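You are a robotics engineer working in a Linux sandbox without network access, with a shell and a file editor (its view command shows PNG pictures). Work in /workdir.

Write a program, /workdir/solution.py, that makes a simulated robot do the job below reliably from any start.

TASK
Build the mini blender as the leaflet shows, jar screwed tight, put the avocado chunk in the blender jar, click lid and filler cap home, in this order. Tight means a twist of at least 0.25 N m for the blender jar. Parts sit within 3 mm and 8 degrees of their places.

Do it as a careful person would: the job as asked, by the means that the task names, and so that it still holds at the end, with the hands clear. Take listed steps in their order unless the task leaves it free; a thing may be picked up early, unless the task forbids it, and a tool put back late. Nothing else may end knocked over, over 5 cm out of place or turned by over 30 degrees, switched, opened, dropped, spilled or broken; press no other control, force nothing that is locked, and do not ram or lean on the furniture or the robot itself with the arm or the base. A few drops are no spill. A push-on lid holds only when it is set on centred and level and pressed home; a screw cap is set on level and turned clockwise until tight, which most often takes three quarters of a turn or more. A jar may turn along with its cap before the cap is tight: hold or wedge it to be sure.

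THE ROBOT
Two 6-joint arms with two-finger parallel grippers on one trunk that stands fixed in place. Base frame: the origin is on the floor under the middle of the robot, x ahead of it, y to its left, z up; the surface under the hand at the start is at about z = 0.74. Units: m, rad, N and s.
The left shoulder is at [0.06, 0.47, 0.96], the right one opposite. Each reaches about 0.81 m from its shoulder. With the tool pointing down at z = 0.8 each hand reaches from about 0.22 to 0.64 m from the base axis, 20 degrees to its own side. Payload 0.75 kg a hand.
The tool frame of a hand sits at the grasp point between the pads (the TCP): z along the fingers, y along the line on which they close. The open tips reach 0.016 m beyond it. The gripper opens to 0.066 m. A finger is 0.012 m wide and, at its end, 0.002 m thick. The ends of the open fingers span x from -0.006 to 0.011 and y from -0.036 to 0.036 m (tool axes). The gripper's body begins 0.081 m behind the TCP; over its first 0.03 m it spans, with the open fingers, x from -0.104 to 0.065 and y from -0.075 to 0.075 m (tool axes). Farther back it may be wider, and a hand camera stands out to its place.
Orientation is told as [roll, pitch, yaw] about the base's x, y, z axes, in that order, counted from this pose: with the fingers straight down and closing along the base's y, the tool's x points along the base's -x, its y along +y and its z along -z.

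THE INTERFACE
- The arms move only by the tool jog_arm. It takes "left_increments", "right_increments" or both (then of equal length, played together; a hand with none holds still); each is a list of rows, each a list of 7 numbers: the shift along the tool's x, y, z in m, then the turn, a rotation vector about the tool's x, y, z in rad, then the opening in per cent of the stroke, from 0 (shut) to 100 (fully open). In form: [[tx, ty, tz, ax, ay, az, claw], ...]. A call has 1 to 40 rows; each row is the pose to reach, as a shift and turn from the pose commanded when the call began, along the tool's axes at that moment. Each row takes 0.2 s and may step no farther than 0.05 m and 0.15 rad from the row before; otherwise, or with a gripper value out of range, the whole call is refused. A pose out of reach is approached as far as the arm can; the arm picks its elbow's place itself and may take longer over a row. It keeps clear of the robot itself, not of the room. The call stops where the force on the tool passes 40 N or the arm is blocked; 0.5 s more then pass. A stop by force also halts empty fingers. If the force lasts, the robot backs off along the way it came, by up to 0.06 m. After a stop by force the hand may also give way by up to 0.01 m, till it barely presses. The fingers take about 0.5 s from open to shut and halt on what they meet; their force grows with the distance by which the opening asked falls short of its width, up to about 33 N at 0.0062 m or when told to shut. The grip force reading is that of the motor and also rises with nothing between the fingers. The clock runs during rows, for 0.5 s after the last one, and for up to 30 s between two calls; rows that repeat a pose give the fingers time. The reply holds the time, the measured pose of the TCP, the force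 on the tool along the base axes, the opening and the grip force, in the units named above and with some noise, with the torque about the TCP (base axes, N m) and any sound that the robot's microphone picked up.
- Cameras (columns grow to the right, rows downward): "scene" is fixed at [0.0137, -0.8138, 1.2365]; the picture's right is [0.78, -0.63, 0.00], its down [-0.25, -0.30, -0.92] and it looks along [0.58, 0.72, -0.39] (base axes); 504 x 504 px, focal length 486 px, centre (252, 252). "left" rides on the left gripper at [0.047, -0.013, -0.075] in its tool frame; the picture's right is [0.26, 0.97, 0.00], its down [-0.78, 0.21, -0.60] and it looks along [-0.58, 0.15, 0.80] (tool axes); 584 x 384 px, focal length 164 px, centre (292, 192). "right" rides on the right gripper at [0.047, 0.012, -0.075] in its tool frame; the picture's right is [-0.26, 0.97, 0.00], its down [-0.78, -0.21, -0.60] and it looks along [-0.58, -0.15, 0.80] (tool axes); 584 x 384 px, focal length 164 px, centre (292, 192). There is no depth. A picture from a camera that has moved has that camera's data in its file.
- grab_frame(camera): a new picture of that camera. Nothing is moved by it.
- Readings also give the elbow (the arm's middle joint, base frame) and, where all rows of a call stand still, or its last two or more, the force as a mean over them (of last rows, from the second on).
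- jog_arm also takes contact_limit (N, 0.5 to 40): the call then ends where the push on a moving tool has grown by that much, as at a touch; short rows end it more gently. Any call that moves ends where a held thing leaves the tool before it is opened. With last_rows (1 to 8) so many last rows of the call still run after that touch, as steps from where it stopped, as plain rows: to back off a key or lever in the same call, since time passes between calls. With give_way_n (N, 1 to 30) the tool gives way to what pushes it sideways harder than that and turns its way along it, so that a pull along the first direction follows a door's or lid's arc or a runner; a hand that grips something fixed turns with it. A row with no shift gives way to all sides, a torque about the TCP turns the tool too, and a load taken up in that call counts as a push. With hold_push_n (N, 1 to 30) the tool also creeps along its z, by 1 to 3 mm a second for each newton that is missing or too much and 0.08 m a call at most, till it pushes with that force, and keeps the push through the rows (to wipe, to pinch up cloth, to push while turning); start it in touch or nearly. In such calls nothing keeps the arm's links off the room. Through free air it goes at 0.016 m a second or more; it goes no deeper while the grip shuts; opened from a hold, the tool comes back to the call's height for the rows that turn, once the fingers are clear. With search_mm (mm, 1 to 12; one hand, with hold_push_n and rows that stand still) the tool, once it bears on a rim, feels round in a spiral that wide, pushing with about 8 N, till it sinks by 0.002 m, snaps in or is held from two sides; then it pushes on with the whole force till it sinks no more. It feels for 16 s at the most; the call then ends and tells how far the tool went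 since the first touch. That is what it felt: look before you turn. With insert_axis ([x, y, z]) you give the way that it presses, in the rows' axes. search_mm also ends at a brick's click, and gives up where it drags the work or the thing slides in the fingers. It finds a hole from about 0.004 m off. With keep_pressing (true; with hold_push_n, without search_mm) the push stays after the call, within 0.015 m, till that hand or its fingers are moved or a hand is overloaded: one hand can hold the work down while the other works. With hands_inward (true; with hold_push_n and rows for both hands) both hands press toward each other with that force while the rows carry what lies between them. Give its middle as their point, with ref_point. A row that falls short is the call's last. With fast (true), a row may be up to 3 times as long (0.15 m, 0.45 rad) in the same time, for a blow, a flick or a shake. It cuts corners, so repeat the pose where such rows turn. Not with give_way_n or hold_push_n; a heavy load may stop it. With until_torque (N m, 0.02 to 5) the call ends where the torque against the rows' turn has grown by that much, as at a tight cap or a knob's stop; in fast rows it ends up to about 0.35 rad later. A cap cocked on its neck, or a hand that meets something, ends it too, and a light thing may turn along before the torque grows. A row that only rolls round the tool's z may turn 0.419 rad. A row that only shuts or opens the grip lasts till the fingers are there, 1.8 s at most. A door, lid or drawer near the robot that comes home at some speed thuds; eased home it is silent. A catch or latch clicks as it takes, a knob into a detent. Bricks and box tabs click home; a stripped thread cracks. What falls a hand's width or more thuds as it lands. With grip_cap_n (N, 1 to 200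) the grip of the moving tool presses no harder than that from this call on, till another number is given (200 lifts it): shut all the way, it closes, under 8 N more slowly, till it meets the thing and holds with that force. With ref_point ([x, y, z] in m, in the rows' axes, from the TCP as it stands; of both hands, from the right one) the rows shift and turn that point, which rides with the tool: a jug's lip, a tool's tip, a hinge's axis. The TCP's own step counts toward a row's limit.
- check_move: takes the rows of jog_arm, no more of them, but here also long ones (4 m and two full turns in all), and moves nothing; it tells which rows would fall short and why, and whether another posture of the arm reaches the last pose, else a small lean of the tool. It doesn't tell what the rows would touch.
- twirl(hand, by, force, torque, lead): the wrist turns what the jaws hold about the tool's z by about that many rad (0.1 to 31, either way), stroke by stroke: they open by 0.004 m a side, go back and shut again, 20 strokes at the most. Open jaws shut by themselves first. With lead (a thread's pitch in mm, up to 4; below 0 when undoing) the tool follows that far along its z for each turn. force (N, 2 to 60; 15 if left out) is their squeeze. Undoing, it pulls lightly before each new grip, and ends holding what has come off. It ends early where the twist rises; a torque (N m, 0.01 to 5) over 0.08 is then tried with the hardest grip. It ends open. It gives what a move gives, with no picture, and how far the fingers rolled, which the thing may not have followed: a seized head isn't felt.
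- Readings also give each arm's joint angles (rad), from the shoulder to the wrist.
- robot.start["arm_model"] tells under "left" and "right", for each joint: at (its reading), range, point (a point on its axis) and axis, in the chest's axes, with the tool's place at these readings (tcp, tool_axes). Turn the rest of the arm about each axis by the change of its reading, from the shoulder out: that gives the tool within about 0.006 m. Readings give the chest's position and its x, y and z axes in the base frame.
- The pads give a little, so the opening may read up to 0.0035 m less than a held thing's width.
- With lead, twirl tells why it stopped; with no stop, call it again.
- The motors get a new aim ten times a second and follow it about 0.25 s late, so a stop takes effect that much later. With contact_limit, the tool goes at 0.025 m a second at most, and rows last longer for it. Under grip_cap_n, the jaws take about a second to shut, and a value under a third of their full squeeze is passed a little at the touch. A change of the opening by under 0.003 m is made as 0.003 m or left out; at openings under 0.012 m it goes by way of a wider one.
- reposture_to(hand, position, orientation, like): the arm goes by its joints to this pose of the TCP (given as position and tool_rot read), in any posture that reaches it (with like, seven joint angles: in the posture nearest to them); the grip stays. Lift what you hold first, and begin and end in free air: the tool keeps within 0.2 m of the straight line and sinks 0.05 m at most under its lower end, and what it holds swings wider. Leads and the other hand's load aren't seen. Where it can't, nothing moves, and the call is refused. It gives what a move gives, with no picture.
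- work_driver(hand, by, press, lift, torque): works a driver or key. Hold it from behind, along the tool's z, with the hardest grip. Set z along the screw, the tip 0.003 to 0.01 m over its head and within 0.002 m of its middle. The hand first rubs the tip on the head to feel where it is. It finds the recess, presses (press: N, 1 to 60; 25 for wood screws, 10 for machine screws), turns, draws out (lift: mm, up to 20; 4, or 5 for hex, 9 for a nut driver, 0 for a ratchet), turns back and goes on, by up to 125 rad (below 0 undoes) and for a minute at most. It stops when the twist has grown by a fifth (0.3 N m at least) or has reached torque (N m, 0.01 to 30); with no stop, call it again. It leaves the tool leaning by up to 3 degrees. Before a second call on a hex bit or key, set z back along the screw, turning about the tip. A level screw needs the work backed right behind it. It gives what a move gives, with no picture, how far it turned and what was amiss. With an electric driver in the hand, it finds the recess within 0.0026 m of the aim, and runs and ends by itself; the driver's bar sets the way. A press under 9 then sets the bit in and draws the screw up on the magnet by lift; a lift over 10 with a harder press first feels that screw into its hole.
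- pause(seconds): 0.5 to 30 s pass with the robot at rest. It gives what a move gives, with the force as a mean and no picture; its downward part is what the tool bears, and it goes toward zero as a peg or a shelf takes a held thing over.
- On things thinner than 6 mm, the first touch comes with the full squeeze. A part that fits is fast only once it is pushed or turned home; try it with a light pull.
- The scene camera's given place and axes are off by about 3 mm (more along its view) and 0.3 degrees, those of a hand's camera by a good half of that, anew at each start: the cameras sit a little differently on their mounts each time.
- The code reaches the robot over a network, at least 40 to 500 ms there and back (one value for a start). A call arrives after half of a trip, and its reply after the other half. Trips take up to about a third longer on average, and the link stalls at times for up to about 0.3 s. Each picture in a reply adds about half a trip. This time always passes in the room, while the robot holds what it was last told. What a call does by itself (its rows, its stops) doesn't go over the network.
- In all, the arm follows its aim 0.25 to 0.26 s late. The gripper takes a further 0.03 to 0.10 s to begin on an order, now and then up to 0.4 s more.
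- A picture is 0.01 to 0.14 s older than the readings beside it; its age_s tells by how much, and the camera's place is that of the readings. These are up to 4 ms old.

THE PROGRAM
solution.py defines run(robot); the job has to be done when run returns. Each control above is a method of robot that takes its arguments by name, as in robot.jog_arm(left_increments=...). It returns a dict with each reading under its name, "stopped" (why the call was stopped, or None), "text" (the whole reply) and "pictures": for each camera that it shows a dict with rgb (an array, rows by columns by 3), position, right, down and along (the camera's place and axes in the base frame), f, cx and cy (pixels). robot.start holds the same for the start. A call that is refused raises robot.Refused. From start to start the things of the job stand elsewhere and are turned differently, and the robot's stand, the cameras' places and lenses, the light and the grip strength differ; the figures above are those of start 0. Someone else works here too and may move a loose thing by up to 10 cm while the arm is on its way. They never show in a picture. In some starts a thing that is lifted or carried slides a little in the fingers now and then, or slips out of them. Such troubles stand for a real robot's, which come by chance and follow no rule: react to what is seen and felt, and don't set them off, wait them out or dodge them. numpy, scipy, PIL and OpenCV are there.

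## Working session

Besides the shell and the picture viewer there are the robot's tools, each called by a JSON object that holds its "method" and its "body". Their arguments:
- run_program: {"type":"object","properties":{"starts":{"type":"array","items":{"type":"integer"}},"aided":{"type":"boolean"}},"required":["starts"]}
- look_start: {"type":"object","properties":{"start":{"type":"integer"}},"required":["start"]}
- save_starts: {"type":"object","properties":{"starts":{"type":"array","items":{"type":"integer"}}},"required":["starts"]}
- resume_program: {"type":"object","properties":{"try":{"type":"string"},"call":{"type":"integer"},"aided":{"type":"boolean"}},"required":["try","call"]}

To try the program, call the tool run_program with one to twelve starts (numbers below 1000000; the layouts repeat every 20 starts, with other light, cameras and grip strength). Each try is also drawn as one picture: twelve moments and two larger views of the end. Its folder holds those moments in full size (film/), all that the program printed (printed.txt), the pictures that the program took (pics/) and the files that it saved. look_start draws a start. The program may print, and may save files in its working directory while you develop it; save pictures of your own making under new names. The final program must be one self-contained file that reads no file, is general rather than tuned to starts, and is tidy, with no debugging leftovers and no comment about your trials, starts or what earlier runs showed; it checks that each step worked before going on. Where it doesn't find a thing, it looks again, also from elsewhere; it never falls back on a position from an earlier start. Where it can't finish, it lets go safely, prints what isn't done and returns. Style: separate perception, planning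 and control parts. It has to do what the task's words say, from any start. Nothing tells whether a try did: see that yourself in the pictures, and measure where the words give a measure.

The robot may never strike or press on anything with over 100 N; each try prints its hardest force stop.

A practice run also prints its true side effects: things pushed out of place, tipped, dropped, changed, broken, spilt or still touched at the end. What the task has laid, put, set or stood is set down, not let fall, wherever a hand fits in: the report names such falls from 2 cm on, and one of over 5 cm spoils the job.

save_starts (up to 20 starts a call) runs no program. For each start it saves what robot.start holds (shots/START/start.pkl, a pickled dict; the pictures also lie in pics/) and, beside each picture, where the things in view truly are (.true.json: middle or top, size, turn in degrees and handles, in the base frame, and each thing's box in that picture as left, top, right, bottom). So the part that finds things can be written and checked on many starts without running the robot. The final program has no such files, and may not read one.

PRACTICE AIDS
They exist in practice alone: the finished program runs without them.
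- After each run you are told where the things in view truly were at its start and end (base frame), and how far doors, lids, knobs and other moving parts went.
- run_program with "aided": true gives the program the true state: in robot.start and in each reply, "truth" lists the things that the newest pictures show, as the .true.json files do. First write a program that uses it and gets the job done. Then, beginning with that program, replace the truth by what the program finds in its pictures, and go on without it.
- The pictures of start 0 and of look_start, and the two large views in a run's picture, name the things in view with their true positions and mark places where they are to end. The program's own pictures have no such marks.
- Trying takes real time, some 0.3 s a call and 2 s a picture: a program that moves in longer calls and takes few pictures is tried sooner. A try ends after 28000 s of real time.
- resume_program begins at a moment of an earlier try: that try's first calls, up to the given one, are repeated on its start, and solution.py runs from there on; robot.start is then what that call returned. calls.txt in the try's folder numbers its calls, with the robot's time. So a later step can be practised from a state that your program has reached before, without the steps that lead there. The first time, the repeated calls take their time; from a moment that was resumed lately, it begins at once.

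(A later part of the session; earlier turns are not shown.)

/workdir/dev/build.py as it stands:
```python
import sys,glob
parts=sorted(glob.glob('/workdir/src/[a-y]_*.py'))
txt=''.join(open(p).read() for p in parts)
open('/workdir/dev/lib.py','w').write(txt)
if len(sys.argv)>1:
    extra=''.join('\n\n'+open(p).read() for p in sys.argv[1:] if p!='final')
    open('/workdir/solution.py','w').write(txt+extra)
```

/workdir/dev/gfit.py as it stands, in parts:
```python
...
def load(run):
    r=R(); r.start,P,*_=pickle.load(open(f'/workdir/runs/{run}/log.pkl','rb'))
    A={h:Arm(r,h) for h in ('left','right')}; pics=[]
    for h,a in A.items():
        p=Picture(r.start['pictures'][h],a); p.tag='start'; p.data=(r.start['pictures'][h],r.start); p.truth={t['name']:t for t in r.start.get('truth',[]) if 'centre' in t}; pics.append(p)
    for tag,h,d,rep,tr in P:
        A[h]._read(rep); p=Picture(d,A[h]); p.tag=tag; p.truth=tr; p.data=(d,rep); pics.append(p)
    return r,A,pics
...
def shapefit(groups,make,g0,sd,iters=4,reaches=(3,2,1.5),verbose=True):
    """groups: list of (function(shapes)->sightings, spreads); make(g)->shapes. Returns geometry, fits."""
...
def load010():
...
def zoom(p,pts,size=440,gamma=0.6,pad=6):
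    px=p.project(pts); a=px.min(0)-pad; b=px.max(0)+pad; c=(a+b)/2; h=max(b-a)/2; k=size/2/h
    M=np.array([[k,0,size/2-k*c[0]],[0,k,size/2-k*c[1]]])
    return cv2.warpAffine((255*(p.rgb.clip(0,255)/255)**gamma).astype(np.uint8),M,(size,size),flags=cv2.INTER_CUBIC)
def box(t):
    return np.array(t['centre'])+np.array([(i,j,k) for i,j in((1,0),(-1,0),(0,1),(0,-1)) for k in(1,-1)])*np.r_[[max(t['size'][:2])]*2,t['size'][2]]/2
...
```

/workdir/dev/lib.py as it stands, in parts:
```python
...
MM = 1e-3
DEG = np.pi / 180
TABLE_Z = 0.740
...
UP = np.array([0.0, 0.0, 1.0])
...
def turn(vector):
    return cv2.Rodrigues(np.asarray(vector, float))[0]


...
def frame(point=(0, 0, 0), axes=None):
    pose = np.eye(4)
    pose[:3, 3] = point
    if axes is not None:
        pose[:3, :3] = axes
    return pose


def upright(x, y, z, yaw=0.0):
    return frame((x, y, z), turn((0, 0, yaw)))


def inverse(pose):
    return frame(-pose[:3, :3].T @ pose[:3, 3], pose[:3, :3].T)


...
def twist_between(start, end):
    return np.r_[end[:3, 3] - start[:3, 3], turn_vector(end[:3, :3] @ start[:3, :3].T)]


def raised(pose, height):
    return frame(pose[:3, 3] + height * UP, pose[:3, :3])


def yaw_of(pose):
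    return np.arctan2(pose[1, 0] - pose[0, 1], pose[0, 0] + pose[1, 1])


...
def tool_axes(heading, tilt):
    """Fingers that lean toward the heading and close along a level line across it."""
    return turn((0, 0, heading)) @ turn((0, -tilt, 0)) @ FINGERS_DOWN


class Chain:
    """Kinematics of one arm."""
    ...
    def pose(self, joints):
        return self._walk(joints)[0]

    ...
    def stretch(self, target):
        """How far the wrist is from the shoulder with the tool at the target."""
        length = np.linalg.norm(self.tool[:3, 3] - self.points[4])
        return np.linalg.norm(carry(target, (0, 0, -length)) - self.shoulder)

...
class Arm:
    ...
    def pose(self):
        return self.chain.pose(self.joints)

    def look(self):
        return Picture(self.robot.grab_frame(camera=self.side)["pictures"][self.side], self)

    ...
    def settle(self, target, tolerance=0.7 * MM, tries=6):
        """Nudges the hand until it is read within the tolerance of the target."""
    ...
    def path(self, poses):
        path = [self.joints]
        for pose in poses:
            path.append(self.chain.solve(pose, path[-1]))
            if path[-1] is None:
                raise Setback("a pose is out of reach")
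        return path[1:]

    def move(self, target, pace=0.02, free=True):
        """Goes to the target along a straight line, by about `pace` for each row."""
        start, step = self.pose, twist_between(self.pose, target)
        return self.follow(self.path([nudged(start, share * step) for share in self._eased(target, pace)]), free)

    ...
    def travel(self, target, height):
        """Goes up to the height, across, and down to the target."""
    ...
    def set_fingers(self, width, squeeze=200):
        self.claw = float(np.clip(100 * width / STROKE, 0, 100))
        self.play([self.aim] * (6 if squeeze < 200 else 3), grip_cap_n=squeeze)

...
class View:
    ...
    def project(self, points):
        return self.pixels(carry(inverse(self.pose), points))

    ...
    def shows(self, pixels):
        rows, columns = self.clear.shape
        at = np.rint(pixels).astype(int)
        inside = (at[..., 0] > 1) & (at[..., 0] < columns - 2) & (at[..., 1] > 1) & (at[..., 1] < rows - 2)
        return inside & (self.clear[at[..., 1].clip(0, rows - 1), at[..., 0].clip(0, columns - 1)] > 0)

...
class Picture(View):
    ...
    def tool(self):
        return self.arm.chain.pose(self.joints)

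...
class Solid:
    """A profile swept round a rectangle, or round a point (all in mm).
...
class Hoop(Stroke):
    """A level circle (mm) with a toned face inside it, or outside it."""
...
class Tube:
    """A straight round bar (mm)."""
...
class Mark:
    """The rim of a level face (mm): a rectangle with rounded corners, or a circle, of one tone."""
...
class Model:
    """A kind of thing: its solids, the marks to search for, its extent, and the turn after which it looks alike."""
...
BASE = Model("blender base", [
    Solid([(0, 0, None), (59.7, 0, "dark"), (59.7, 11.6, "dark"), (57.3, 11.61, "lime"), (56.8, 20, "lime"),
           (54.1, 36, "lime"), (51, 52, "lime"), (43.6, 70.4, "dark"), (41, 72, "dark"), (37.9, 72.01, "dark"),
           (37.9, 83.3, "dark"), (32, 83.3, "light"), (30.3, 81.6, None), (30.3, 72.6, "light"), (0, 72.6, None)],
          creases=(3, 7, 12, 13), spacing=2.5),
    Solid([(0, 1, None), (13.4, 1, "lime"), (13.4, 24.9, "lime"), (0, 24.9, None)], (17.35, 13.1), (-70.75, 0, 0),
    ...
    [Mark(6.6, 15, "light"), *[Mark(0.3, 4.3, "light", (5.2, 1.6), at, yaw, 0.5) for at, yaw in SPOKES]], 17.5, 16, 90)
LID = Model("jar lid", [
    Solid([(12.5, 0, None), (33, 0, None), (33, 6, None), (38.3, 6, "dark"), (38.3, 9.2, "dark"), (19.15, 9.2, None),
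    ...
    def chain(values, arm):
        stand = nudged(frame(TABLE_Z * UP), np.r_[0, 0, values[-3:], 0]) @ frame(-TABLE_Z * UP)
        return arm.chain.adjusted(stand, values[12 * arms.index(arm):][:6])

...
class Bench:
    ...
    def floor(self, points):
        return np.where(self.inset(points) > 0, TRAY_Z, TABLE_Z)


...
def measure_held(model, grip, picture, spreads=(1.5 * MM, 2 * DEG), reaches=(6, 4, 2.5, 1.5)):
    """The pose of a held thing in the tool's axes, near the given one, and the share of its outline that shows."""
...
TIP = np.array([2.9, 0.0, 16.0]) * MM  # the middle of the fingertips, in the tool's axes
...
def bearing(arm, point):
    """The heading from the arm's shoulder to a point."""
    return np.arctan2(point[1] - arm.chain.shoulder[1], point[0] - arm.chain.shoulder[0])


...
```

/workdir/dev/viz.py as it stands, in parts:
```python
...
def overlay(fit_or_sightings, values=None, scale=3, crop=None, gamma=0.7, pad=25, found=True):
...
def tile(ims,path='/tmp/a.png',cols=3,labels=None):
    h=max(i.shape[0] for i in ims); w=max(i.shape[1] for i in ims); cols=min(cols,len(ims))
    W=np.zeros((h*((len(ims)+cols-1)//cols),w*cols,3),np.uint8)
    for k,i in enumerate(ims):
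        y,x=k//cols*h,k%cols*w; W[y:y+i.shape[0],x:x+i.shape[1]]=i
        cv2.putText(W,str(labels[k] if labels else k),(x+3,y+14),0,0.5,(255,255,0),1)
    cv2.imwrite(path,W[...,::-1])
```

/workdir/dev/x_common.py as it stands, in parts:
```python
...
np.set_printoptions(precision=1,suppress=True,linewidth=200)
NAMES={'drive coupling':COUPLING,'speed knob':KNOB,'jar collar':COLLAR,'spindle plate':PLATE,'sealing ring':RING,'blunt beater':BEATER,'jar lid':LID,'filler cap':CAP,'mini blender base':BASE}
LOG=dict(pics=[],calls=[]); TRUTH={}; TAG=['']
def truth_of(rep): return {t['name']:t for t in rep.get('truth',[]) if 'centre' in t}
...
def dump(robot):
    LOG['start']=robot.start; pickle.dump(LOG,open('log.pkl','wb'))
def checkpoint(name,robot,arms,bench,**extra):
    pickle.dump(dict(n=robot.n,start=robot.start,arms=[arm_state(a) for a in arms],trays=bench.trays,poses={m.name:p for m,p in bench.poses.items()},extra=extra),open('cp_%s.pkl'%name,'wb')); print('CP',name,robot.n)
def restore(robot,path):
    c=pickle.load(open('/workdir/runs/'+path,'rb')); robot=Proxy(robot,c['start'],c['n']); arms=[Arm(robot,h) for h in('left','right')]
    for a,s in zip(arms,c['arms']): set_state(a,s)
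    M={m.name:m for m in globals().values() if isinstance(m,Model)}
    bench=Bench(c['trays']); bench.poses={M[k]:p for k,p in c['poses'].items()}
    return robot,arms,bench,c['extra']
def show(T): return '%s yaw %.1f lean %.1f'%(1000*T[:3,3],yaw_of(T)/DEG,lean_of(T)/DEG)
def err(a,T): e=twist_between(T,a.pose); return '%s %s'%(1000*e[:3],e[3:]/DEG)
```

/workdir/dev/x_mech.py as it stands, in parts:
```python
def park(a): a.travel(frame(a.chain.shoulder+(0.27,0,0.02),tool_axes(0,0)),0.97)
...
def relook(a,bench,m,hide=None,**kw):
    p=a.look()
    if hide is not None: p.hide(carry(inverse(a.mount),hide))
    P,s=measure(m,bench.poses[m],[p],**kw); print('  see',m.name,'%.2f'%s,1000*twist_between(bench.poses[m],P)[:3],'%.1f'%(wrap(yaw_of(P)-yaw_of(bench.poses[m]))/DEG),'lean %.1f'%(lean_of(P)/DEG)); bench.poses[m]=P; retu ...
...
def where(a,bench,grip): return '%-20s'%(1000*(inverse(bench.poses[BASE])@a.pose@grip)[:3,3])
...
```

```bash
cd /workdir; cat dev/gfit.py dev/logs.py dev/viz.py; cat /tmp/g3.py; ls /tmp/*.py; ls start0 start0/*
```

```text
import sys; sys.path.insert(0,'/workdir/dev')
from lib import *; from viz import *
import pickle
np.set_printoptions(precision=2,suppress=True,linewidth=220)
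class R: pass
def load(run):
    r=R(); r.start,P,*_=pickle.load(open(f'/workdir/runs/{run}/log.pkl','rb'))
    A={h:Arm(r,h) for h in ('left','right')}; pics=[]
    for h,a in A.items():
        p=Picture(r.start['pictures'][h],a); p.tag='start'; p.data=(r.start['pictures'][h],r.start); p.truth={t['name']:t for t in r.start.get('truth',[]) if 'centre' in t}; pics.append(p)
    for tag,h,d,rep,tr in P:
        A[h]._read(rep); p=Picture(d,A[h]); p.tag=tag; p.truth=tr; p.data=(d,rep); pics.append(p)
    return r,A,pics
def remask(pics):
    for p in pics: p.hide_hand()
def shapefit(groups,make,g0,sd,iters=4,reaches=(3,2,1.5),verbose=True):
    """groups: list of (function(shapes)->sightings, spreads); make(g)->shapes. Returns geometry, fits."""
    g=np.array(g0,float); sd=np.array(sd,float); n=len(g)
    for it in range(iters):
        H=np.diag(1/sd**2); b=(g-g0)/sd**2; fits=[]; med=[]
        sh=make(g); alt=[make(g+0.2*np.eye(n)[k]) for k in range(n)]
        for mk,spreads in groups:
            ss=mk(sh); f=Fit(ss,spreads,reaches if it else (6,4)+tuple(reaches)); fits.append(f); spreads=np.array(spreads,float); m=len(spreads)
            sa=[mk(a) for a in alt]; A=np.zeros((n+m,n+m)); c=np.zeros(n+m); A[n:,n:]=np.eye(m); c[n:]=f.values/spreads
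            for i,s in enumerate(ss):
                T=s.place(f.values); s.match(T,reaches[-1])
                if len(s.points)<3: continue
                r=s.misses(T); px=s.picture.pixels(carry(T,s.points)); J=np.zeros((len(r),n+m+6))
                for k in range(n):
                    if sa[k][i].shape is s.shape or isinstance(s.shape[0],Stroke) and len(s.shape)==6: continue
                    o=sa[k][i].outline(T)
                    if not len(o[1]): continue
                    d=np.linalg.norm(px[:,None]-o[1][None],axis=2)+5*(1-s.normals@o[2].T); j=d.argmin(1)
                    J[:,k]=np.where(d.min(1)<1.5,np.sum((o[1][j]-px)*s.normals,1)/0.2,0)
                for k in range(m): J[:,n+k]=(s.misses(s.place(f.values+1e-3*spreads*np.eye(m)[k]))-r)/1e-3
                js=np.diag(s.firmness)**-0.5
                for k in range(6): J[:,n+m+k]=(s.misses(nudged(T,1e-2*js*np.eye(6)[k]))-r)/1e-2
                w=s.shares*s.trust/(1+r**2)**2/0.36; M=J.T@(J*w[:,None]); v=J.T@(w*r); M[-6:,-6:]+=np.eye(6)
                K=M[:-6,-6:]@np.linalg.inv(M[-6:,-6:]); A+=M[:-6,:-6]-K@M[-6:,:-6]; c+=v[:-6]-K@v[-6:]; med+=list(np.abs(r[s.trust>0.3]))
            K=A[:n,n:]@np.linalg.inv(A[n:,n:]); H+=A[:n,:n]-K@A[n:,:n]; b+=c[:n]-K@c[n:]
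        g=g-np.linalg.solve(H,b)
        if verbose: print('med %.3f sup %.2f'%(np.median(med),np.mean([f.support for f in fits])),g,flush=True)
    if verbose: print('sd',np.sqrt(np.diag(np.linalg.inv(H))))
    return g,fits
def load010():
    import os
    path='/workdir/dev/cal010b.pkl'; cal=pickle.load(open(path,'rb')) if os.path.exists(path) else {}; out=[]
    for s in (0,5,14):
        r,A,pics=load(f'010_start{s}'); arms=list(A.values())
        if s not in cal:
            tr=find_trays(View(r.start['pictures']['scene'])); ps=[p for p in pics if p.tag in('start','tray')]
            tr,_=calibrate(arms,ps,tr,(40,30,20,12,8)); tr,_=calibrate(arms,ps,tr,(6,4,2.5,1.5)); remask(pics); tr,_=calibrate(arms,pics,tr,(4,2.5,1.5,1.5))
            cal[s]=([(a.chain.__dict__,a.mount) for a in arms],tr); pickle.dump(cal,open(path,'wb'))
        for a,(c,m) in zip(arms,cal[s][0]): a.chain=copy.copy(a.chain); a.chain.__dict__.update(c); a.mount=m
        sh=cal[s][1][0][:2,3]-pics[2].truth['blue drying tray']['centre'][:2]
        for p in pics: p.truth={k:dict(t,centre=np.array(t['centre'])+np.r_[sh,0]) for k,t in p.truth.items()}
        remask(pics); out.append(pics)
    return out
def zoom(p,pts,size=440,gamma=0.6,pad=6):
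    px=p.project(pts); a=px.min(0)-pad; b=px.max(0)+pad; c=(a+b)/2; h=max(b-a)/2; k=size/2/h
    M=np.array([[k,0,size/2-k*c[0]],[0,k,size/2-k*c[1]]])
    return cv2.warpAffine((255*(p.rgb.clip(0,255)/255)**gamma).astype(np.uint8),M,(size,size),flags=cv2.INTER_CUBIC)
def box(t):
    return np.array(t['centre'])+np.array([(i,j,k) for i,j in((1,0),(-1,0),(0,1),(0,-1)) for k in(1,-1)])*np.r_[[max(t['size'][:2])]*2,t['size'][2]]/2
def obj_group(ps,T0,spreads=(2*MM,2*MM,0.2*MM,0.05*DEG,0.05*DEG,2*DEG),jit=(0.4*MM,0.1*DEG)):
    cams=[inverse(p.pose) for p in ps]
    return (lambda shape:[Sighting(p,shape,lambda x,c=c:c@nudged(T0,x),jitter=jit) for p,c in zip(ps,cams)]),spreads
import sys; sys.path.insert(0,'/workdir/dev')
from lib import *; from viz import *
import pickle,glob,copy
np.set_printoptions(precision=1,suppress=True,linewidth=220)
class R: pass
def rundir(r):
    r=str(r); return sorted(glob.glob('/workdir/runs/'+(r if '_' in r else r.zfill(3)+'_*')))[0]
def load(run):
    L=pickle.load(open(rundir(run)+'/log.pkl','rb')); r=R(); r.start=L['start']; A={h:Arm(r,h) for h in('left','right')}; pics=[]
    for i,e in enumerate(L['pics']):
        a=copy.copy(A[e['side']]); s=e['arm']; a.chain=copy.copy(a.chain); a.chain.__dict__.update(s['chain']); a.mount=s['mount']; a._read(s['reply'])
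        p=Picture(e['data'],a); p.tag=e['tag']; p.n=e['n']; p.truth=e['truth']; p.index=i; p.raw=e['data']['rgb']; pics.append(p)
    return L,pics
def crop(p,box=(172,92,412,292),size=480,gamma=0.6):
    im=(255*(p.raw/255.)**gamma).astype(np.uint8)[box[1]:box[3],box[0]:box[2]]; k=size/im.shape[1]
    return cv2.resize(im,None,fx=k,fy=k,interpolation=cv2.INTER_CUBIC)
if __name__=='__main__':
    L,pics=load(sys.argv[1])
    if len(sys.argv)==2: print([(p.index,p.n,p.tag) for p in pics if p.tag!='survey'])
    else:
        idx=[int(i) for i in sys.argv[2].split(',')]; box=eval(sys.argv[3]) if len(sys.argv)>3 else (172,112,412,322)
        tile([crop(pics[i],box,500 if len(idx)>4 else 700) for i in idx],cols=3 if len(idx)>4 else 2,labels=['%d %s'%(pics[i].index,pics[i].tag) for i in idx])
import numpy as np, cv2
def overlay(fit_or_sightings, values=None, scale=3, crop=None, gamma=0.7, pad=25, found=True):
    ss=getattr(fit_or_sightings,'sightings',fit_or_sightings)
    values=getattr(fit_or_sightings,'values',values)
    by={}
    for s in ss: by.setdefault(id(s.picture),[]).append(s)
    out=[]
    for L in by.values():
        p=L[0].picture; im=(255*(p.rgb.clip(0,255)/255)**gamma).astype(np.uint8)
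        O=[s.outline(s.place(values)) for s in L]; px=np.vstack([o[1] for o in O])
        if crop is None:
            if not len(px): continue
            a=np.maximum(px.min(0)-pad,0).astype(int); b=np.minimum(px.max(0)+pad,[584,384]).astype(int)
        else: a=np.array(crop[:2]); b=np.array(crop[2:])
        if (b<=a).any(): continue
        sc=scale if scale<20 else scale/max(b-a)
        im=cv2.resize(im[a[1]:b[1],a[0]:b[0]],None,fx=sc,fy=sc,interpolation=cv2.INTER_CUBIC)
        cl=cv2.resize(p.clear[a[1]:b[1],a[0]:b[0]],(im.shape[1],im.shape[0]),interpolation=cv2.INTER_NEAREST)
        im[cv2.morphologyEx(cl,cv2.MORPH_GRADIENT,np.ones((2,2),np.uint8))>0]=(0,200,255)
        for s,o in zip(L,O):
            for u in o[1]: cv2.circle(im,tuple(np.rint(((u-a+0.5)*sc-0.5)).astype(int)),1,(255,0,255),-1)
            if found and hasattr(s,'found'):
                for u,t in zip(s.found,s.trust):
                    if t>0.3:
                        c=np.rint((u-a+0.5)*sc-0.5).astype(int)
                        if 0<=c[0]<im.shape[1] and 0<=c[1]<im.shape[0]: im[c[1],c[0]]=(0,255,0)
        out.append(im)
    return out
def tile(ims,path='/tmp/a.png',cols=3,labels=None):
    h=max(i.shape[0] for i in ims); w=max(i.shape[1] for i in ims); cols=min(cols,len(ims))
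    W=np.zeros((h*((len(ims)+cols-1)//cols),w*cols,3),np.uint8)
    for k,i in enumerate(ims):
        y,x=k//cols*h,k%cols*w; W[y:y+i.shape[0],x:x+i.shape[1]]=i
        cv2.putText(W,str(labels[k] if labels else k),(x+3,y+14),0,0.5,(255,255,0),1)
    cv2.imwrite(path,W[...,::-1])
import sys; sys.path.insert(0,'/workdir/dev')
from gfit import *
D=load010(); G=[]
for pics in D:
    by={}
    for p in pics:
        t=p.truth.get('blender jar')
        if t and p.arm.side=='right' and p.tag in('tray','blender jar','jar lid','start') and t['tilt']==0: by.setdefault((tuple(np.round(t['centre'],3)),t['yaw']),[]).append(p)
    for (c,y),ps in by.items():
        y=(y+90)*DEG; print(c,y,len(ps)); G.append(obj_group(ps,upright(c[0]+0.0155*np.sin(y),c[1]-0.0155*np.cos(y),TRAY_Z,y),spreads=(2*MM,2*MM,.3*MM,.1*DEG,.1*DEG,2*DEG)))
def jar(g):
    ro,ri,zo,zi,rt,zt,y0,z0,y1,z1,y2,z2,y3,z3,rh=g
    P=[(0,y0,z0),(0,y1,z1),(0,y2,z2),(0,y3,z3)]
    return [Hoop(ro,zo,'glass'),Hoop(ri,zi,'glass',False),Hoop(rt,zt,'glass',count=120)]+[Tube(P[k],P[k+1],rh,'lime') for k in range(3)]
g0=[25,20,1,1,36,110,33,45,58,52,62,88,38,97,5]
g,fits=shapefit(G,jar,g0,[2,2,2,2,1,1,.01,5,5,5,5,5,.01,5,1],iters=6,verbose=False); print(g)
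for f in fits: print(f.values[:3]/MM,f.values[5]/DEG,f.support)
ims=[i for f in fits for i in overlay(f,scale=390,pad=8,gamma=1.2)]; tile(ims[::max(1,len(ims)//12)][:12],cols=4)
/tmp/e.py
/tmp/f.py
/tmp/f2.py
/tmp/g.py
/tmp/g2.py
/tmp/g3.py
/tmp/s.py
/tmp/t.py
/tmp/v.py
start0:
pics

start0/pics:
000_left.json
000_left.png
000_right.json
000_right.png
000_scene.json
000_scene.png
```

View /workdir/start0/pics/000_scene.png

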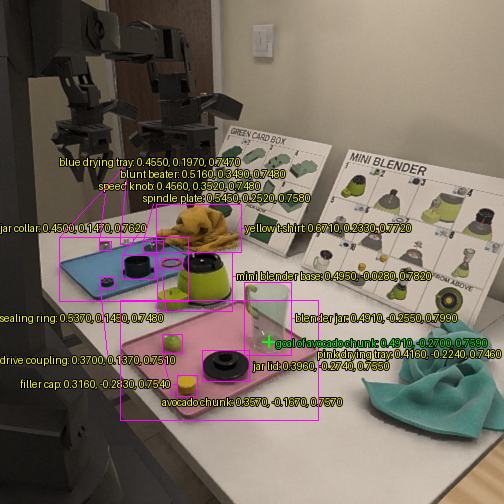

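```bash
cd /workdir; python3 dev/build.py; sed -i 's/ or isinstance(s.shape\[0\],Stroke) and len(s.shape)==6//' dev/gfit.py; time python3 /tmp/g3.py
```

```text
(np.float64(0.492), np.float64(-0.257), np.float64(0.799)) -0.017453292519943295 9
(np.float64(0.49), np.float64(-0.267), np.float64(0.799)) 0.3839724354387525 5
(np.float64(0.478), np.float64(-0.166), np.float64(0.799)) -0.03490658503988659 9
(np.float64(0.483), np.float64(-0.163), np.float64(0.799)) 0.12217304763960307 6
(np.float64(0.523), np.float64(-0.16), np.float64(0.799)) 0.017453292519943295 9
(np.float64(0.522), np.float64(-0.178), np.float64(0.799)) 0.7155849933176751 6
[ 27.11  21.76   4.17   1.73  37.04 108.41  33.    45.45  58.27  52.58  60.08  95.26  38.    98.88   4.75]
[-2.29 -0.79  0.06] 0.055670219231110464 0.6381913769166304
[-1.96 -0.9  -0.05] -0.02921005049901939 0.6430137926177114
[-1.5  -0.16  0.17] -0.5204551702213713 0.505223599176588
[-1.39 -0.27  0.04] -0.21382955032989212 0.45483054797948985
[0.3  0.48 0.06] -0.23841633134569662 0.5610048634604496
[ 0.66 -0.41  0.02] 0.2600684259096026 0.5459546321549663
real	0m40.266s
user	0m38.856s
sys	0m1.416s
```

View /tmp/a.png

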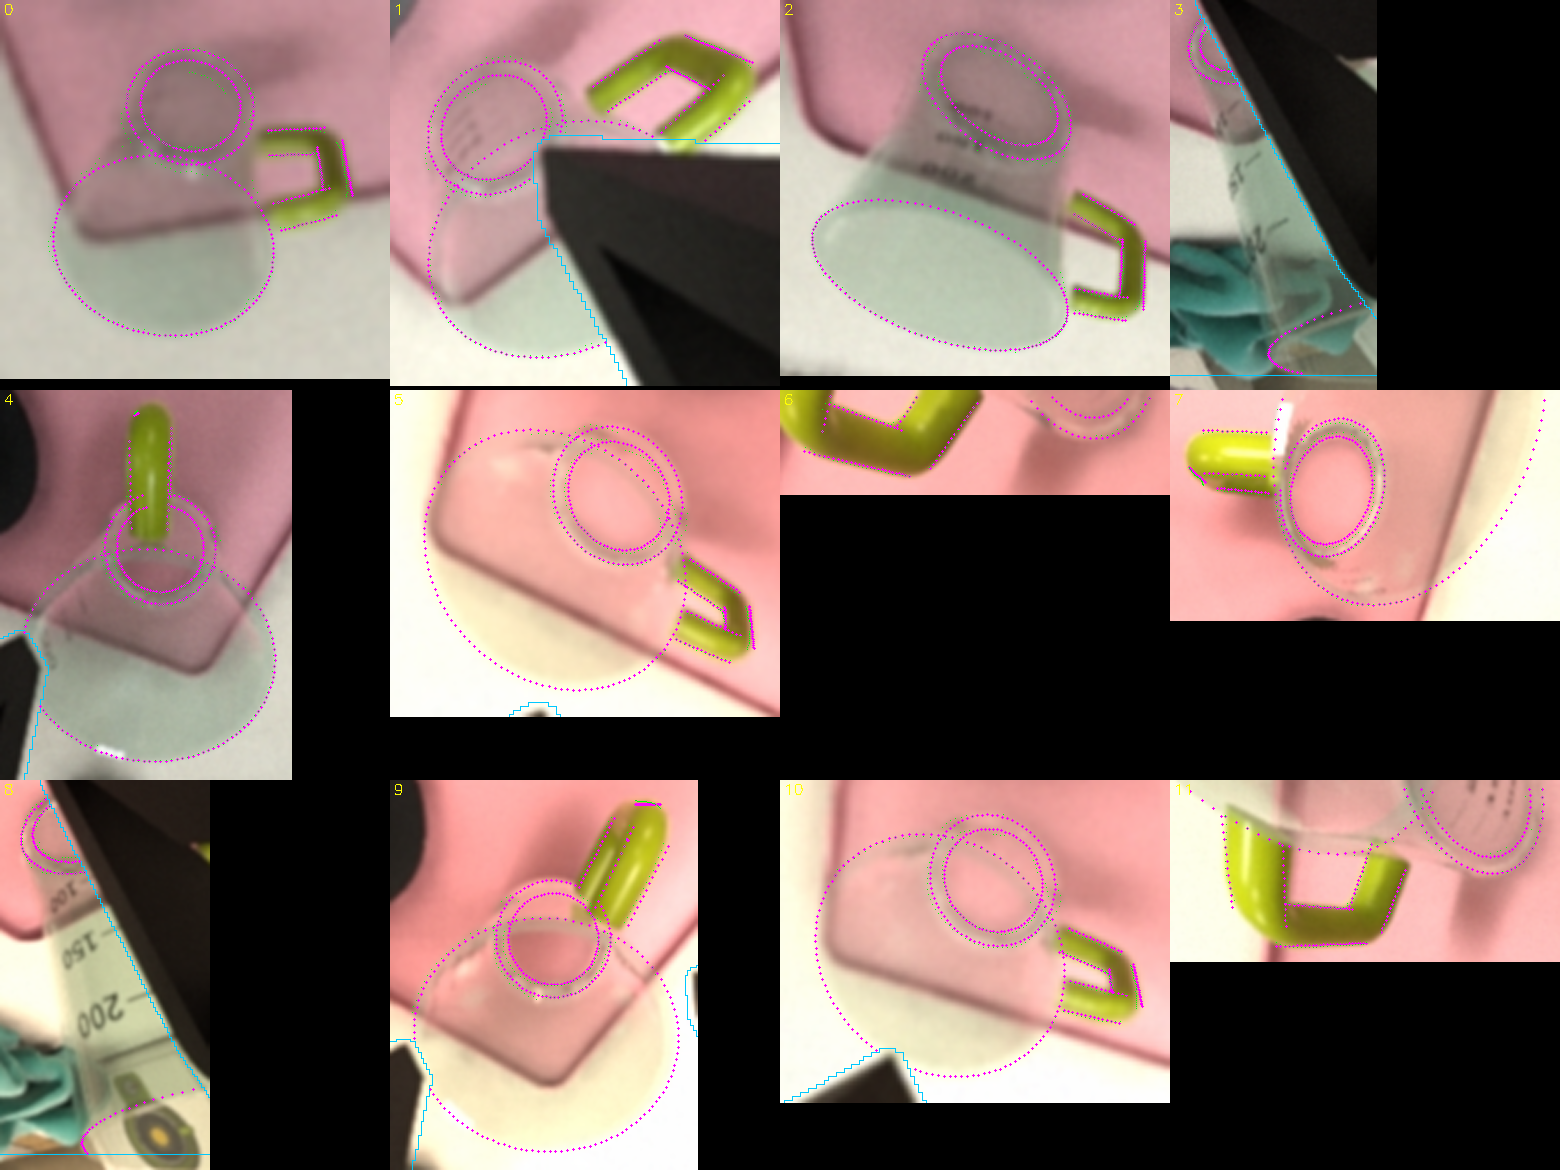

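```bash
cd /workdir; cat > /tmp/av.py <<'E'
import sys; sys.path.insert(0,'/workdir/dev')
from gfit import *
D=load010(); ims=[]
for pics in D:
    for n in ('blender jar','avocado chunk','jar lid','filler cap'):
        t=[p.truth[n] for p in pics if n in p.truth][0]; print(n,{k:v for k,v in t.items() if k not in('name','box')})
    ps=[p for p in pics if p.arm.side=='right' and 'avocado chunk' in p.truth and p.shows(p.project(p.truth['avocado chunk']['centre']))]
    ps.sort(key=lambda p:np.linalg.norm(p.pose[:3,3]-p.truth['avocado chunk']['centre']))
    ims+=[zoom(p,box(p.truth['avocado chunk']),300,0.9,12) for p in ps[:5]]
tile(ims,cols=5)
E
python3 /tmp/av.py; python3 - <<'E'
import json,glob
for s in range(20):
    f=glob.glob(f'/workdir/shots/{s}/pics/*scene.true.json')[0]; T=json.load(open(f)); T=T if isinstance(T,list) else T.get('things',T)
    d={t['name']:t for t in T}
    print(s,*[(n[:6],[round(1000*x) for x in d[n]['centre'][:2]],round(d[n]['yaw']))+(([round(1000*x) for x in d[n]['size']],) if n[0]=='a' else ()) for n in ('mini blender base','pink drying tray','blender jar','avocado chunk','jar lid','filler cap') if n in d])
E
```

```text
blender jar {'centre': array([ 0.49, -0.26,  0.8 ]), 'size': [0.104, 0.072, 0.11], 'yaw': -91.0, 'tilt': 0, 'foot_top_z': [0.744, 0.854]}
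avocado chunk {'centre': array([ 0.36, -0.17,  0.76]), 'size': [0.038, 0.03, 0.027], 'yaw': 114.0, 'tilt': 0, 'foot_top_z': [0.744, 0.771]}
jar lid {'centre': array([ 0.4 , -0.28,  0.76]), 'size': [0.077, 0.077, 0.023], 'yaw': -91.0, 'tilt': 0, 'foot_top_z': [0.744, 0.767]}
filler cap {'centre': array([ 0.32, -0.28,  0.75]), 'size': [0.03, 0.03, 0.02], 'yaw': -91.0, 'tilt': 0, 'foot_top_z': [0.744, 0.764]}
blender jar {'centre': array([ 0.48, -0.17,  0.8 ]), 'size': [0.104, 0.072, 0.11], 'yaw': -92.0, 'tilt': 0, 'foot_top_z': [0.744, 0.854]}
avocado chunk {'centre': array([ 0.35, -0.07,  0.76]), 'size': [0.038, 0.03, 0.027], 'yaw': 113.0, 'tilt': 0, 'foot_top_z': [0.744, 0.771]}
jar lid {'centre': array([ 0.38, -0.18,  0.76]), 'size': [0.077, 0.077, 0.023], 'yaw': -92.0, 'tilt': 0, 'foot_top_z': [0.744, 0.767]}
filler cap {'centre': array([ 0.3 , -0.19,  0.75]), 'size': [0.03, 0.03, 0.02], 'yaw': -92.0, 'tilt': 0, 'foot_top_z': [0.744, 0.764]}
blender jar {'centre': array([ 0.52, -0.16,  0.8 ]), 'size': [0.104, 0.072, 0.11], 'yaw': -89.0, 'tilt': 0, 'foot_top_z': [0.744, 0.854]}
avocado chunk {'centre': array([ 0.39, -0.07,  0.76]), 'size': [0.038, 0.03, 0.027], 'yaw': 116.0, 'tilt': 0, 'foot_top_z': [0.744, 0.771]}
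jar lid {'centre': array([ 0.43, -0.18,  0.76]), 'size': [0.077, 0.077, 0.023], 'yaw': -89.0, 'tilt': 0, 'foot_top_z': [0.744, 0.767]}
filler cap {'centre': array([ 0.35, -0.19,  0.75]), 'size': [0.03, 0.03, 0.02], 'yaw': -89.0, 'tilt': 0, 'foot_top_z': [0.744, 0.764]}Traceback (most recent call last):
  File "<stdin>", line 5, in <module>
KeyError: 'centre'
```

View /tmp/a.png

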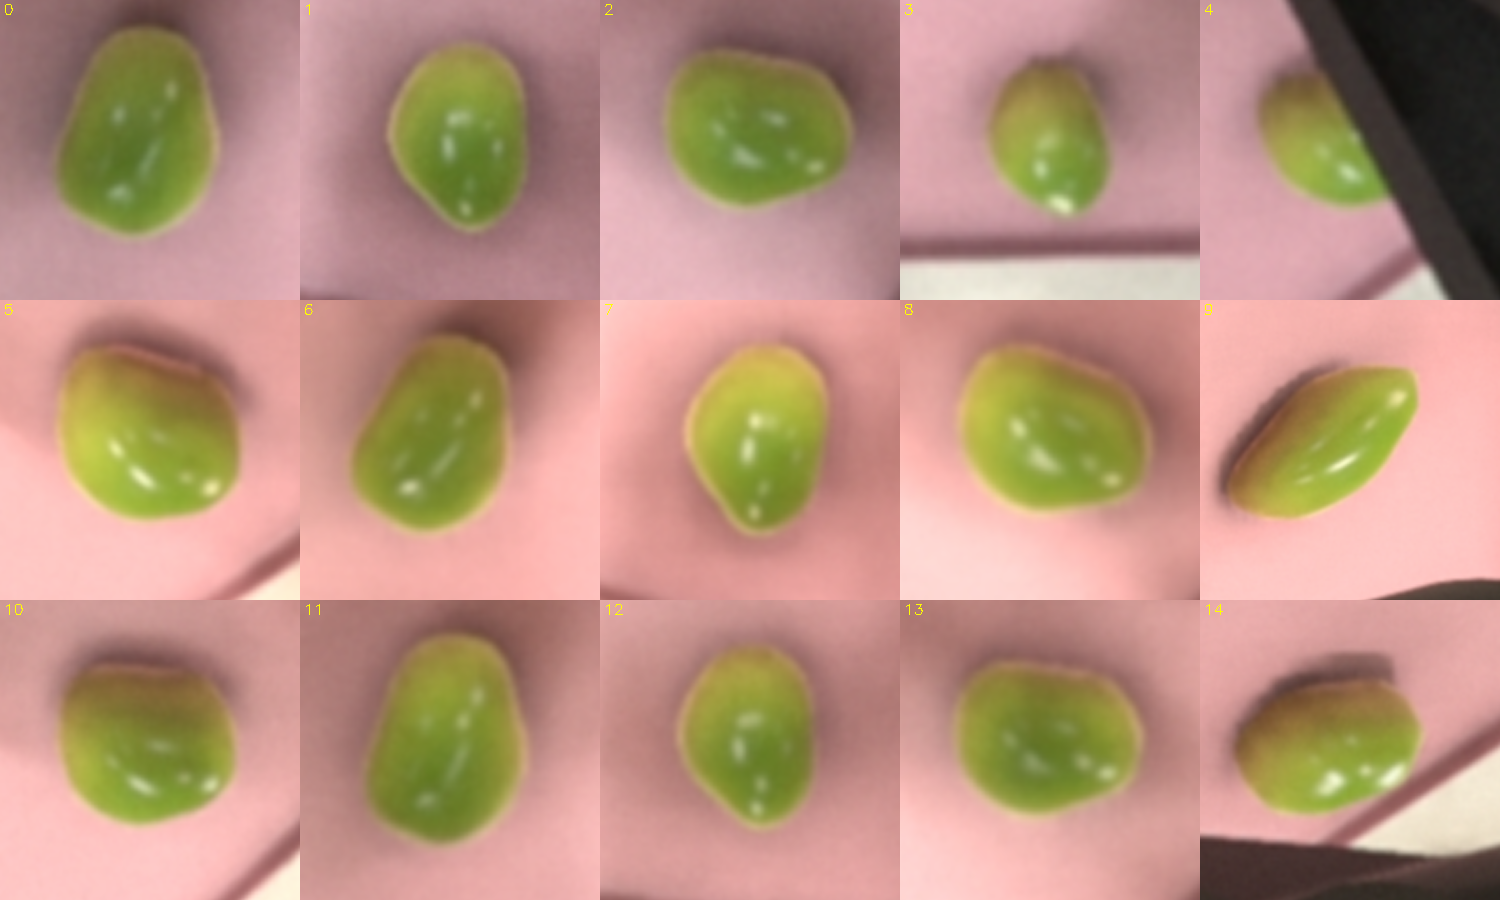

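```bash
cd /workdir; python3 - <<'E'
import json,glob
for s in range(20):
    d={}
    for f in glob.glob(f'/workdir/shots/{s}/pics/*.true.json'):
        T=json.load(open(f)); T=T if isinstance(T,list) else T.get('things',T)
        d.update({t['name']:t for t in T if 'centre' in t or 'middle' in t})
    k='centre'
    print(s,*[('%s %d %d %d;'%(n.split()[-1],*[round(1000*x) for x in d[n][k][:2]],round(d[n]['yaw']))) for n in ('mini blender base','pink drying tray','blender jar','avocado chunk','jar lid','filler cap') if n in d], d['avocado chunk']['size'] if s<3 else '')
E
```

```text
0 base 495 -28 -90; tray 416 -224 -91; jar 491 -255 -91; chunk 357 -167 114; lid 396 -274 -91; cap 316 -283 -91; [0.038, 0.03, 0.027]
1 base 445 22 -90; tray 397 -198 -92; jar 471 -231 -92; chunk 340 -139 113; lid 375 -247 -92; cap 295 -254 -92; [0.038, 0.03, 0.027]
2 base 445 -78 -90; tray 385 -286 -96; jar 457 -323 -96; chunk 332 -224 109; lid 360 -334 -96; cap 280 -336 -96; [0.038, 0.03, 0.027]
3 base 495 122 -90; tray 425 -107 -90; jar 500 -137 -90; chunk 365 -51 115; lid 405 -157 -90; cap 325 -167 -90; 
4 base 445 -28 -90; tray 374 -229 -92; jar 448 -262 -92; chunk 317 -170 113; lid 352 -278 -92; cap 272 -285 -92; 
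5 base 445 72 -90; tray 401 -132 -92; jar 475 -165 -92; chunk 344 -73 113; lid 379 -181 -92; cap 299 -188 -92; 
6 base 445 122 -90; tray 382 -76 -93; jar 455 -109 -93; chunk 325 -16 112; lid 359 -124 -93; cap 279 -130 -93; 
7 base 445 -78 -90; tray 403 -301 -82; jar 482 -320 -82; chunk 336 -254 123; lid 391 -354 -82; cap 313 -375 -82; 
8 base 445 -78 -90; tray 405 -303 -90; jar 480 -333 -90; chunk 345 -247 115; lid 385 -353 -90; cap 305 -363 -90; 
9 base 445 22 -90; tray 379 -191 -84; jar 457 -214 -84; chunk 314 -141 121; lid 364 -243 -84; cap 286 -261 -84; 
10 base 445 122 -90; tray 391 -98 -77; jar 471 -111 -77; chunk 321 -57 128; lid 383 -151 -77; cap 307 -179 -77; 
11 base 495 -28 -90; tray 410 -257 -91; jar 485 -288 -91; chunk 351 -200 114; lid 390 -307 -91; cap 309 -316 -91; 
12 base 445 -78 -90; tray 390 -286 -83; jar 468 -306 -83; chunk 324 -238 122; lid 376 -338 -83; cap 298 -358 -83; 
13 base 495 72 -90; tray 444 -154 -86; jar 521 -179 -86; chunk 381 -102 119; lid 427 -205 -86; cap 348 -221 -86; 
14 base 495 72 -90; tray 453 -131 -89; jar 529 -160 -89; chunk 393 -75 116; lid 434 -181 -89; cap 354 -192 -89; 
15 base 495 -28 -90; tray 440 -231 -90; jar 514 -261 -90; chunk 380 -175 115; lid 419 -281 -90; cap 339 -291 -90; 
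16 base 495 72 -90; tray 432 -138 -92; jar 506 -171 -92; chunk 374 -80 113; lid 410 -188 -92; cap 330 -195 -92; 
17 base 495 -78 -90; tray 430 -297 -85; jar 507 -321 -85; chunk 366 -246 120; lid 414 -349 -85; cap 335 -365 -85; 
18 base 545 72 -90; tray 468 -127 -92; jar 542 -160 -92; chunk 410 -69 113; lid 446 -176 -92; cap 366 -184 -92; 
19 base 495 22 -90; tray 451 -205 -94; jar 524 -241 -94; chunk 396 -145 111; lid 428 -254 -94; cap 347 -258 -94; 
```

```bash
cd /workdir; cat > /tmp/g4.py <<'E'
exec(open('/tmp/g3.py').read().split('def jar')[0].replace('print(c,y,len(ps)); ',''))
def jar(g):
    ro,ri,rt,r1,r2,y1,z1,y2,z2,z0,z3=g
    P=[(0,33,z0),(0,y1,z1),(0,y2,z2),(0,38,z3)]
    return [Hoop(ro,3,'glass'),Hoop(ri,2,'glass',False),Hoop(rt,110,'glass',count=120),Solid([(r1-2,30,None),(r1,30,'glass'),(r2,100,None),(r2-2,100,None)],opaque=False,spacing=2)]+[Tube(P[k],P[k+1],4.75,'lime') for k in range(3)]
import lib
_e=Solid.edges
def edges(s,eye):
    r=_e(s,eye); return r[np.abs(r[:,5])>1e-5]
Solid.edges=edges
g0=[27,21.8,36.5,30,35.5,58.3,52.6,60,95.3,45.5,98.9]
g,fits=shapefit(G,jar,g0,[2,2,2,3,3,2,2,2,2,2,2],iters=4,verbose=False); print(g)
for f in fits: print(f.values[:3]/MM,f.values[5]/DEG,f.support)
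ims=[i for f in fits for i in overlay(f,scale=500,pad=8,gamma=1.6,found=False)]; tile([ims[k] for k in (0,6,7,15,30,31)],cols=3)
E
python3 /tmp/g4.py
```

```text
[27.32 22.87 36.8  29.65 35.32 58.41 52.61 59.78 96.48 45.42 99.12]
[-2.02 -0.58 -0.36] -0.07588780035111617 0.6087519951154574
[-1.87 -0.57 -0.33] -0.22289445032811217 0.605010858414259
[-1.27 -0.08 -0.02] -0.5389631611910225 0.45268571616156816
[-1.51  0.01 -0.12] -0.45123745850964236 0.43898560969164946
[ 0.66  0.62 -0.24] -0.32581452742239103 0.5258151902963476
[ 0.71 -0.04 -0.3 ] 0.23777729036485995 0.535424099274298
```

View /tmp/a.png

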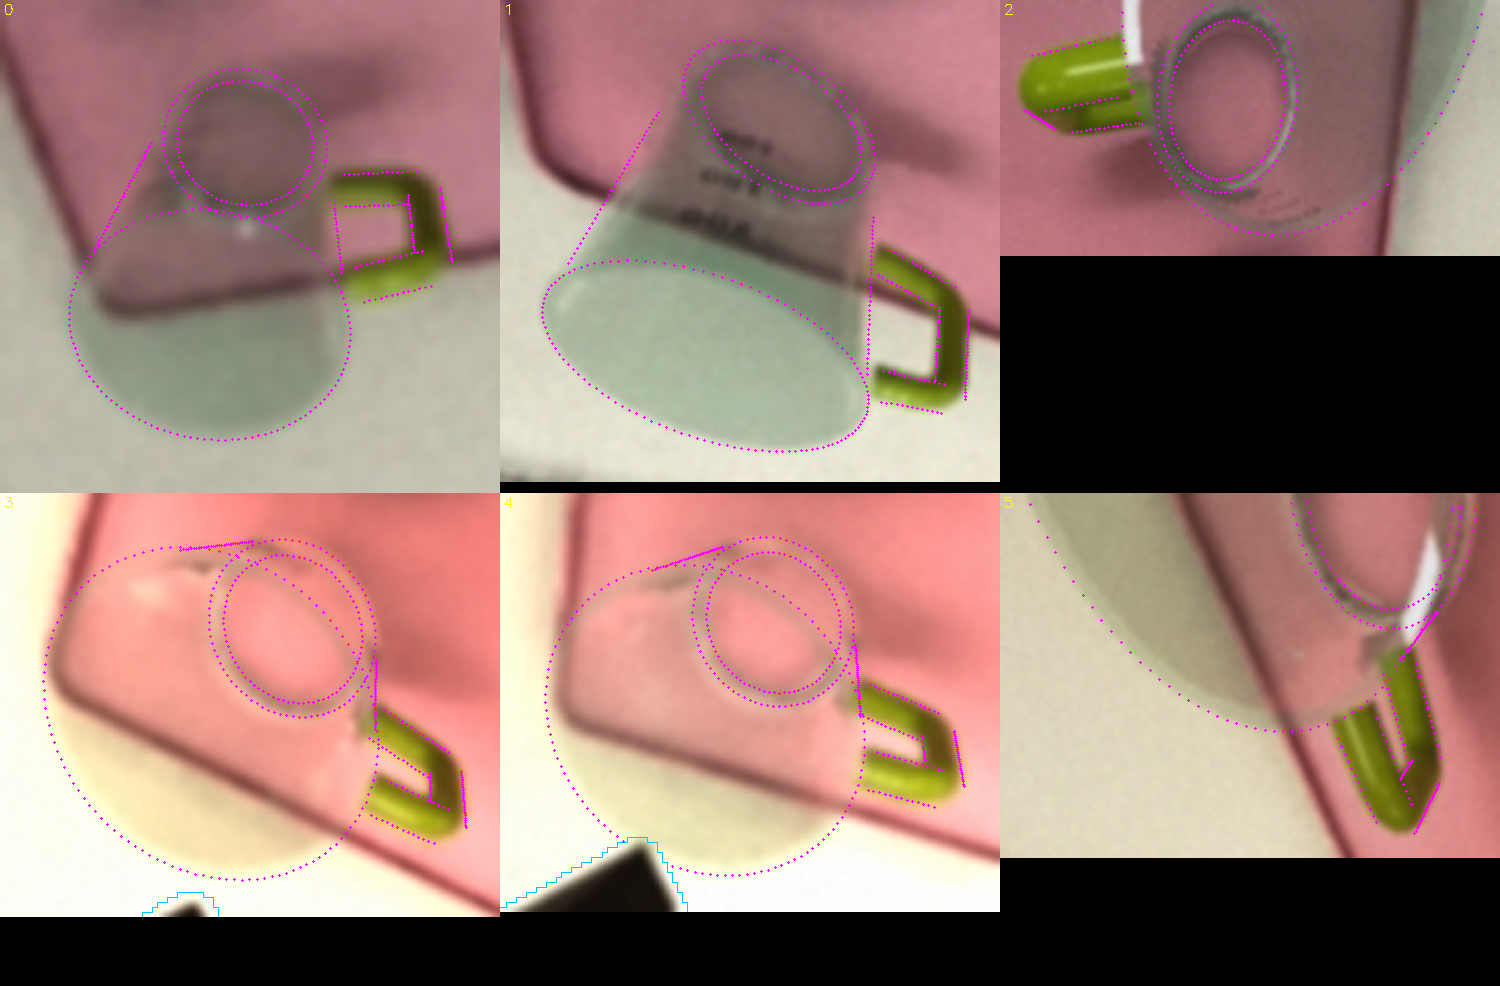

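```bash
cd /workdir; python3 - <<'E'
s=open('src/d_models.py').read()
s=s.replace('''LID = Model(''','''HANDLE = [(0, 33, 45.4), (0, 58.3, 52.6), (0, 60, 95.8), (0, 38, 99)]
JAR = Model("blender jar", [
    Hoop(27.1, 3.5, "glass"), Hoop(22.3, 2, "glass", False), Hoop(36.8, 109.5, "glass", count=120),
    *[Tube(start, end, 4.75, "lime") for start, end in zip(HANDLE, HANDLE[1:])]],
    [Mark(36.8, 109.5, "glass"), Mark(27.1, 3.5, "glass", weight=0.5), Mark(4.7, 98, "lime", (0, 9), (0, 50))],
    37, 110, 360)
AVOCADO = Model("avocado chunk", [
    Solid([(0, 0, None), (9, 1, "lime"), (13.5, 5, "lime"), (15, 11, "lime"), (14, 17.5, "lime"), (11, 22.5, "lime"),
           (6, 26, "lime"), (0, 27, None)], (0, 4))],
    [Mark(14.5, 14, "lime", (0, 4))], 19, 27, 180)
LID = Model(''')
open('src/d_models.py','w').write(s)
s=open('dev/x_common.py').read()
s=s.replace("'mini blender base':BASE}","'mini blender base':BASE,'blender jar':JAR,'avocado chunk':AVOCADO}")
open('dev/x_common.py','w').write(s)
E
cat > dev/x4.py <<'E'
def from_truth(bench,n):
    t=TRUTH[n]; shift=bench.trays[0][:2,3]-TRUTH['blue drying tray']['centre'][:2]; P=upright(*(shift+t['centre'][:2]),bench.floor(t['centre']),(t['yaw']+90)*DEG)
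    bench.poses[NAMES[n]]=P@upright(0,-0.016*(n=='blender jar'),0)
def rim_grip(J,heading,tilt,side,depth=0.022):
    across=side*np.array([-np.sin(heading),np.cos(heading),0])
    tip=J[:3,3]+(0.110-depth)*UP+(0.0348-depth*0.082)*across
    ax=turn(-side*4.7*DEG*np.array([np.cos(heading),np.sin(heading),0]))@tool_axes(heading,tilt)
    return frame(tip-ax@TIP,ax)
def jtrue(a):
    a.look(); t=TRUTH['blender jar']; b=TRUTH['mini blender base']; y=(b['yaw']+90)*DEG; ax=np.array(b['centre'][:2])+0.021*np.array([np.cos(y),np.sin(y)]); y=(t['yaw']+90)*DEG
    c=np.array(t['centre'][:2])+0.016*np.array([np.sin(y),-np.cos(y)])
    return 'TRUE %s z %s yaw %.0f tilt %s base %.0f'%(1000*(c-ax),np.rint(1000*(np.array(t['foot_top_z'])-TABLE_Z)),t['yaw'],t['tilt'],b['yaw'])
def run(robot):
    TRUTH.update(truth_of(pickle.load(open('/workdir/runs/016_start0/cp_beater.pkl','rb'))['start']))
    robot,arms,bench,ex=restore(robot,'016_start0/cp_beater.pkl'); L,a=arms
    try:
        park(L); from_truth(bench,'blender jar'); J=bench.poses[JAR]; B=bench.poses[BASE]; TAG[0]='jar'
        h=bearing(a,J[:3,3]); tilt=15*DEG
        P=rim_grip(J,h,tilt,-1); a.travel(raised(P,0.05),0.95); relook(a,bench,JAR,reaches=(12,8,4,2,1.5)); J=bench.poses[JAR]; P=rim_grip(J,h,tilt,-1)
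        a.set_fingers(0.024); a.move(raised(P,0.03)); a.move(P,0.008); a.settle(P,1*MM); print(err(a,P)); a.look(); a.set_fingers(0); grip=inverse(a.pose)@J; print('w',a.width,a.squeeze,jtrue(a))
        a.move(raised(a.pose,0.04),0.01); g2,s=measure_held(JAR,grip,a.look(),(2*MM,4*DEG),(12,8,4,2.5,1.5)); e=twist_between(grip,g2); print('held %.2f'%s,1000*e[:3],e[3:]/DEG,jtrue(a),show(a.pose@g2),a.force)
        grip=g2; t=bearing(a,B[:3,3])-h
        T=upright(*B[:2,3],TABLE_Z+0.098,yaw_of(J)+t)@inverse(grip); print('stretch',a.chain.stretch(raised(T,0.04)))
        a.travel(raised(T,0.04),1.0); print(err(a,raised(T,0.04)),jtrue(a)); 
        g2,s=measure_held(JAR,grip,a.look(),(2*MM,4*DEG)); e=twist_between(grip,g2); print('held %.2f'%s,1000*e[:3],e[3:]/DEG); grip=g2
        relook(a,bench,BASE); B=bench.poses[BASE]; T=upright(*B[:2,3],TABLE_Z+0.098,yaw_of(J)+t)@inverse(grip)
        a.move(raised(T,0.028),0.008); a.settle(raised(T,0.028)); print(where(a,bench,grip),jtrue(a)); checkpoint('jarhover',robot,arms,bench,grip=grip,T=T)
        for z in (18,12,8,4,0,-3):
            a.move(raised(T,z*MM),0.003,free=False); print(' z',z,where(a,bench,grip),'F%.0f'%a.force[2],jtrue(a))
            if a.force[2]>12: break
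        checkpoint('jardown',robot,arms,bench,grip=grip,T=T)
    finally: dump(robot)
E
python3 dev/build.py dev/x_common.py dev/x_mech.py dev/x4.py; python3 -c "
import sys; sys.path.insert(0,'dev')
from lib import *; import pickle
s=pickle.load(open('shots/0/start.pkl','rb')); c=Chain(s['arm_model']['left'],np.array(s['chest position'])); print(np.linalg.norm(c.tool[:3,3]-c.points[4]),c.limits)"
```

```text
0.1997310691905493 [[-3.05433  3.05433]
 [-1.81514  1.22173]
 [ 0.03491  3.10669]
 [-3.05433  3.05433]
 [-1.8326   2.19911]
 [-3.05433  3.05433]]
```

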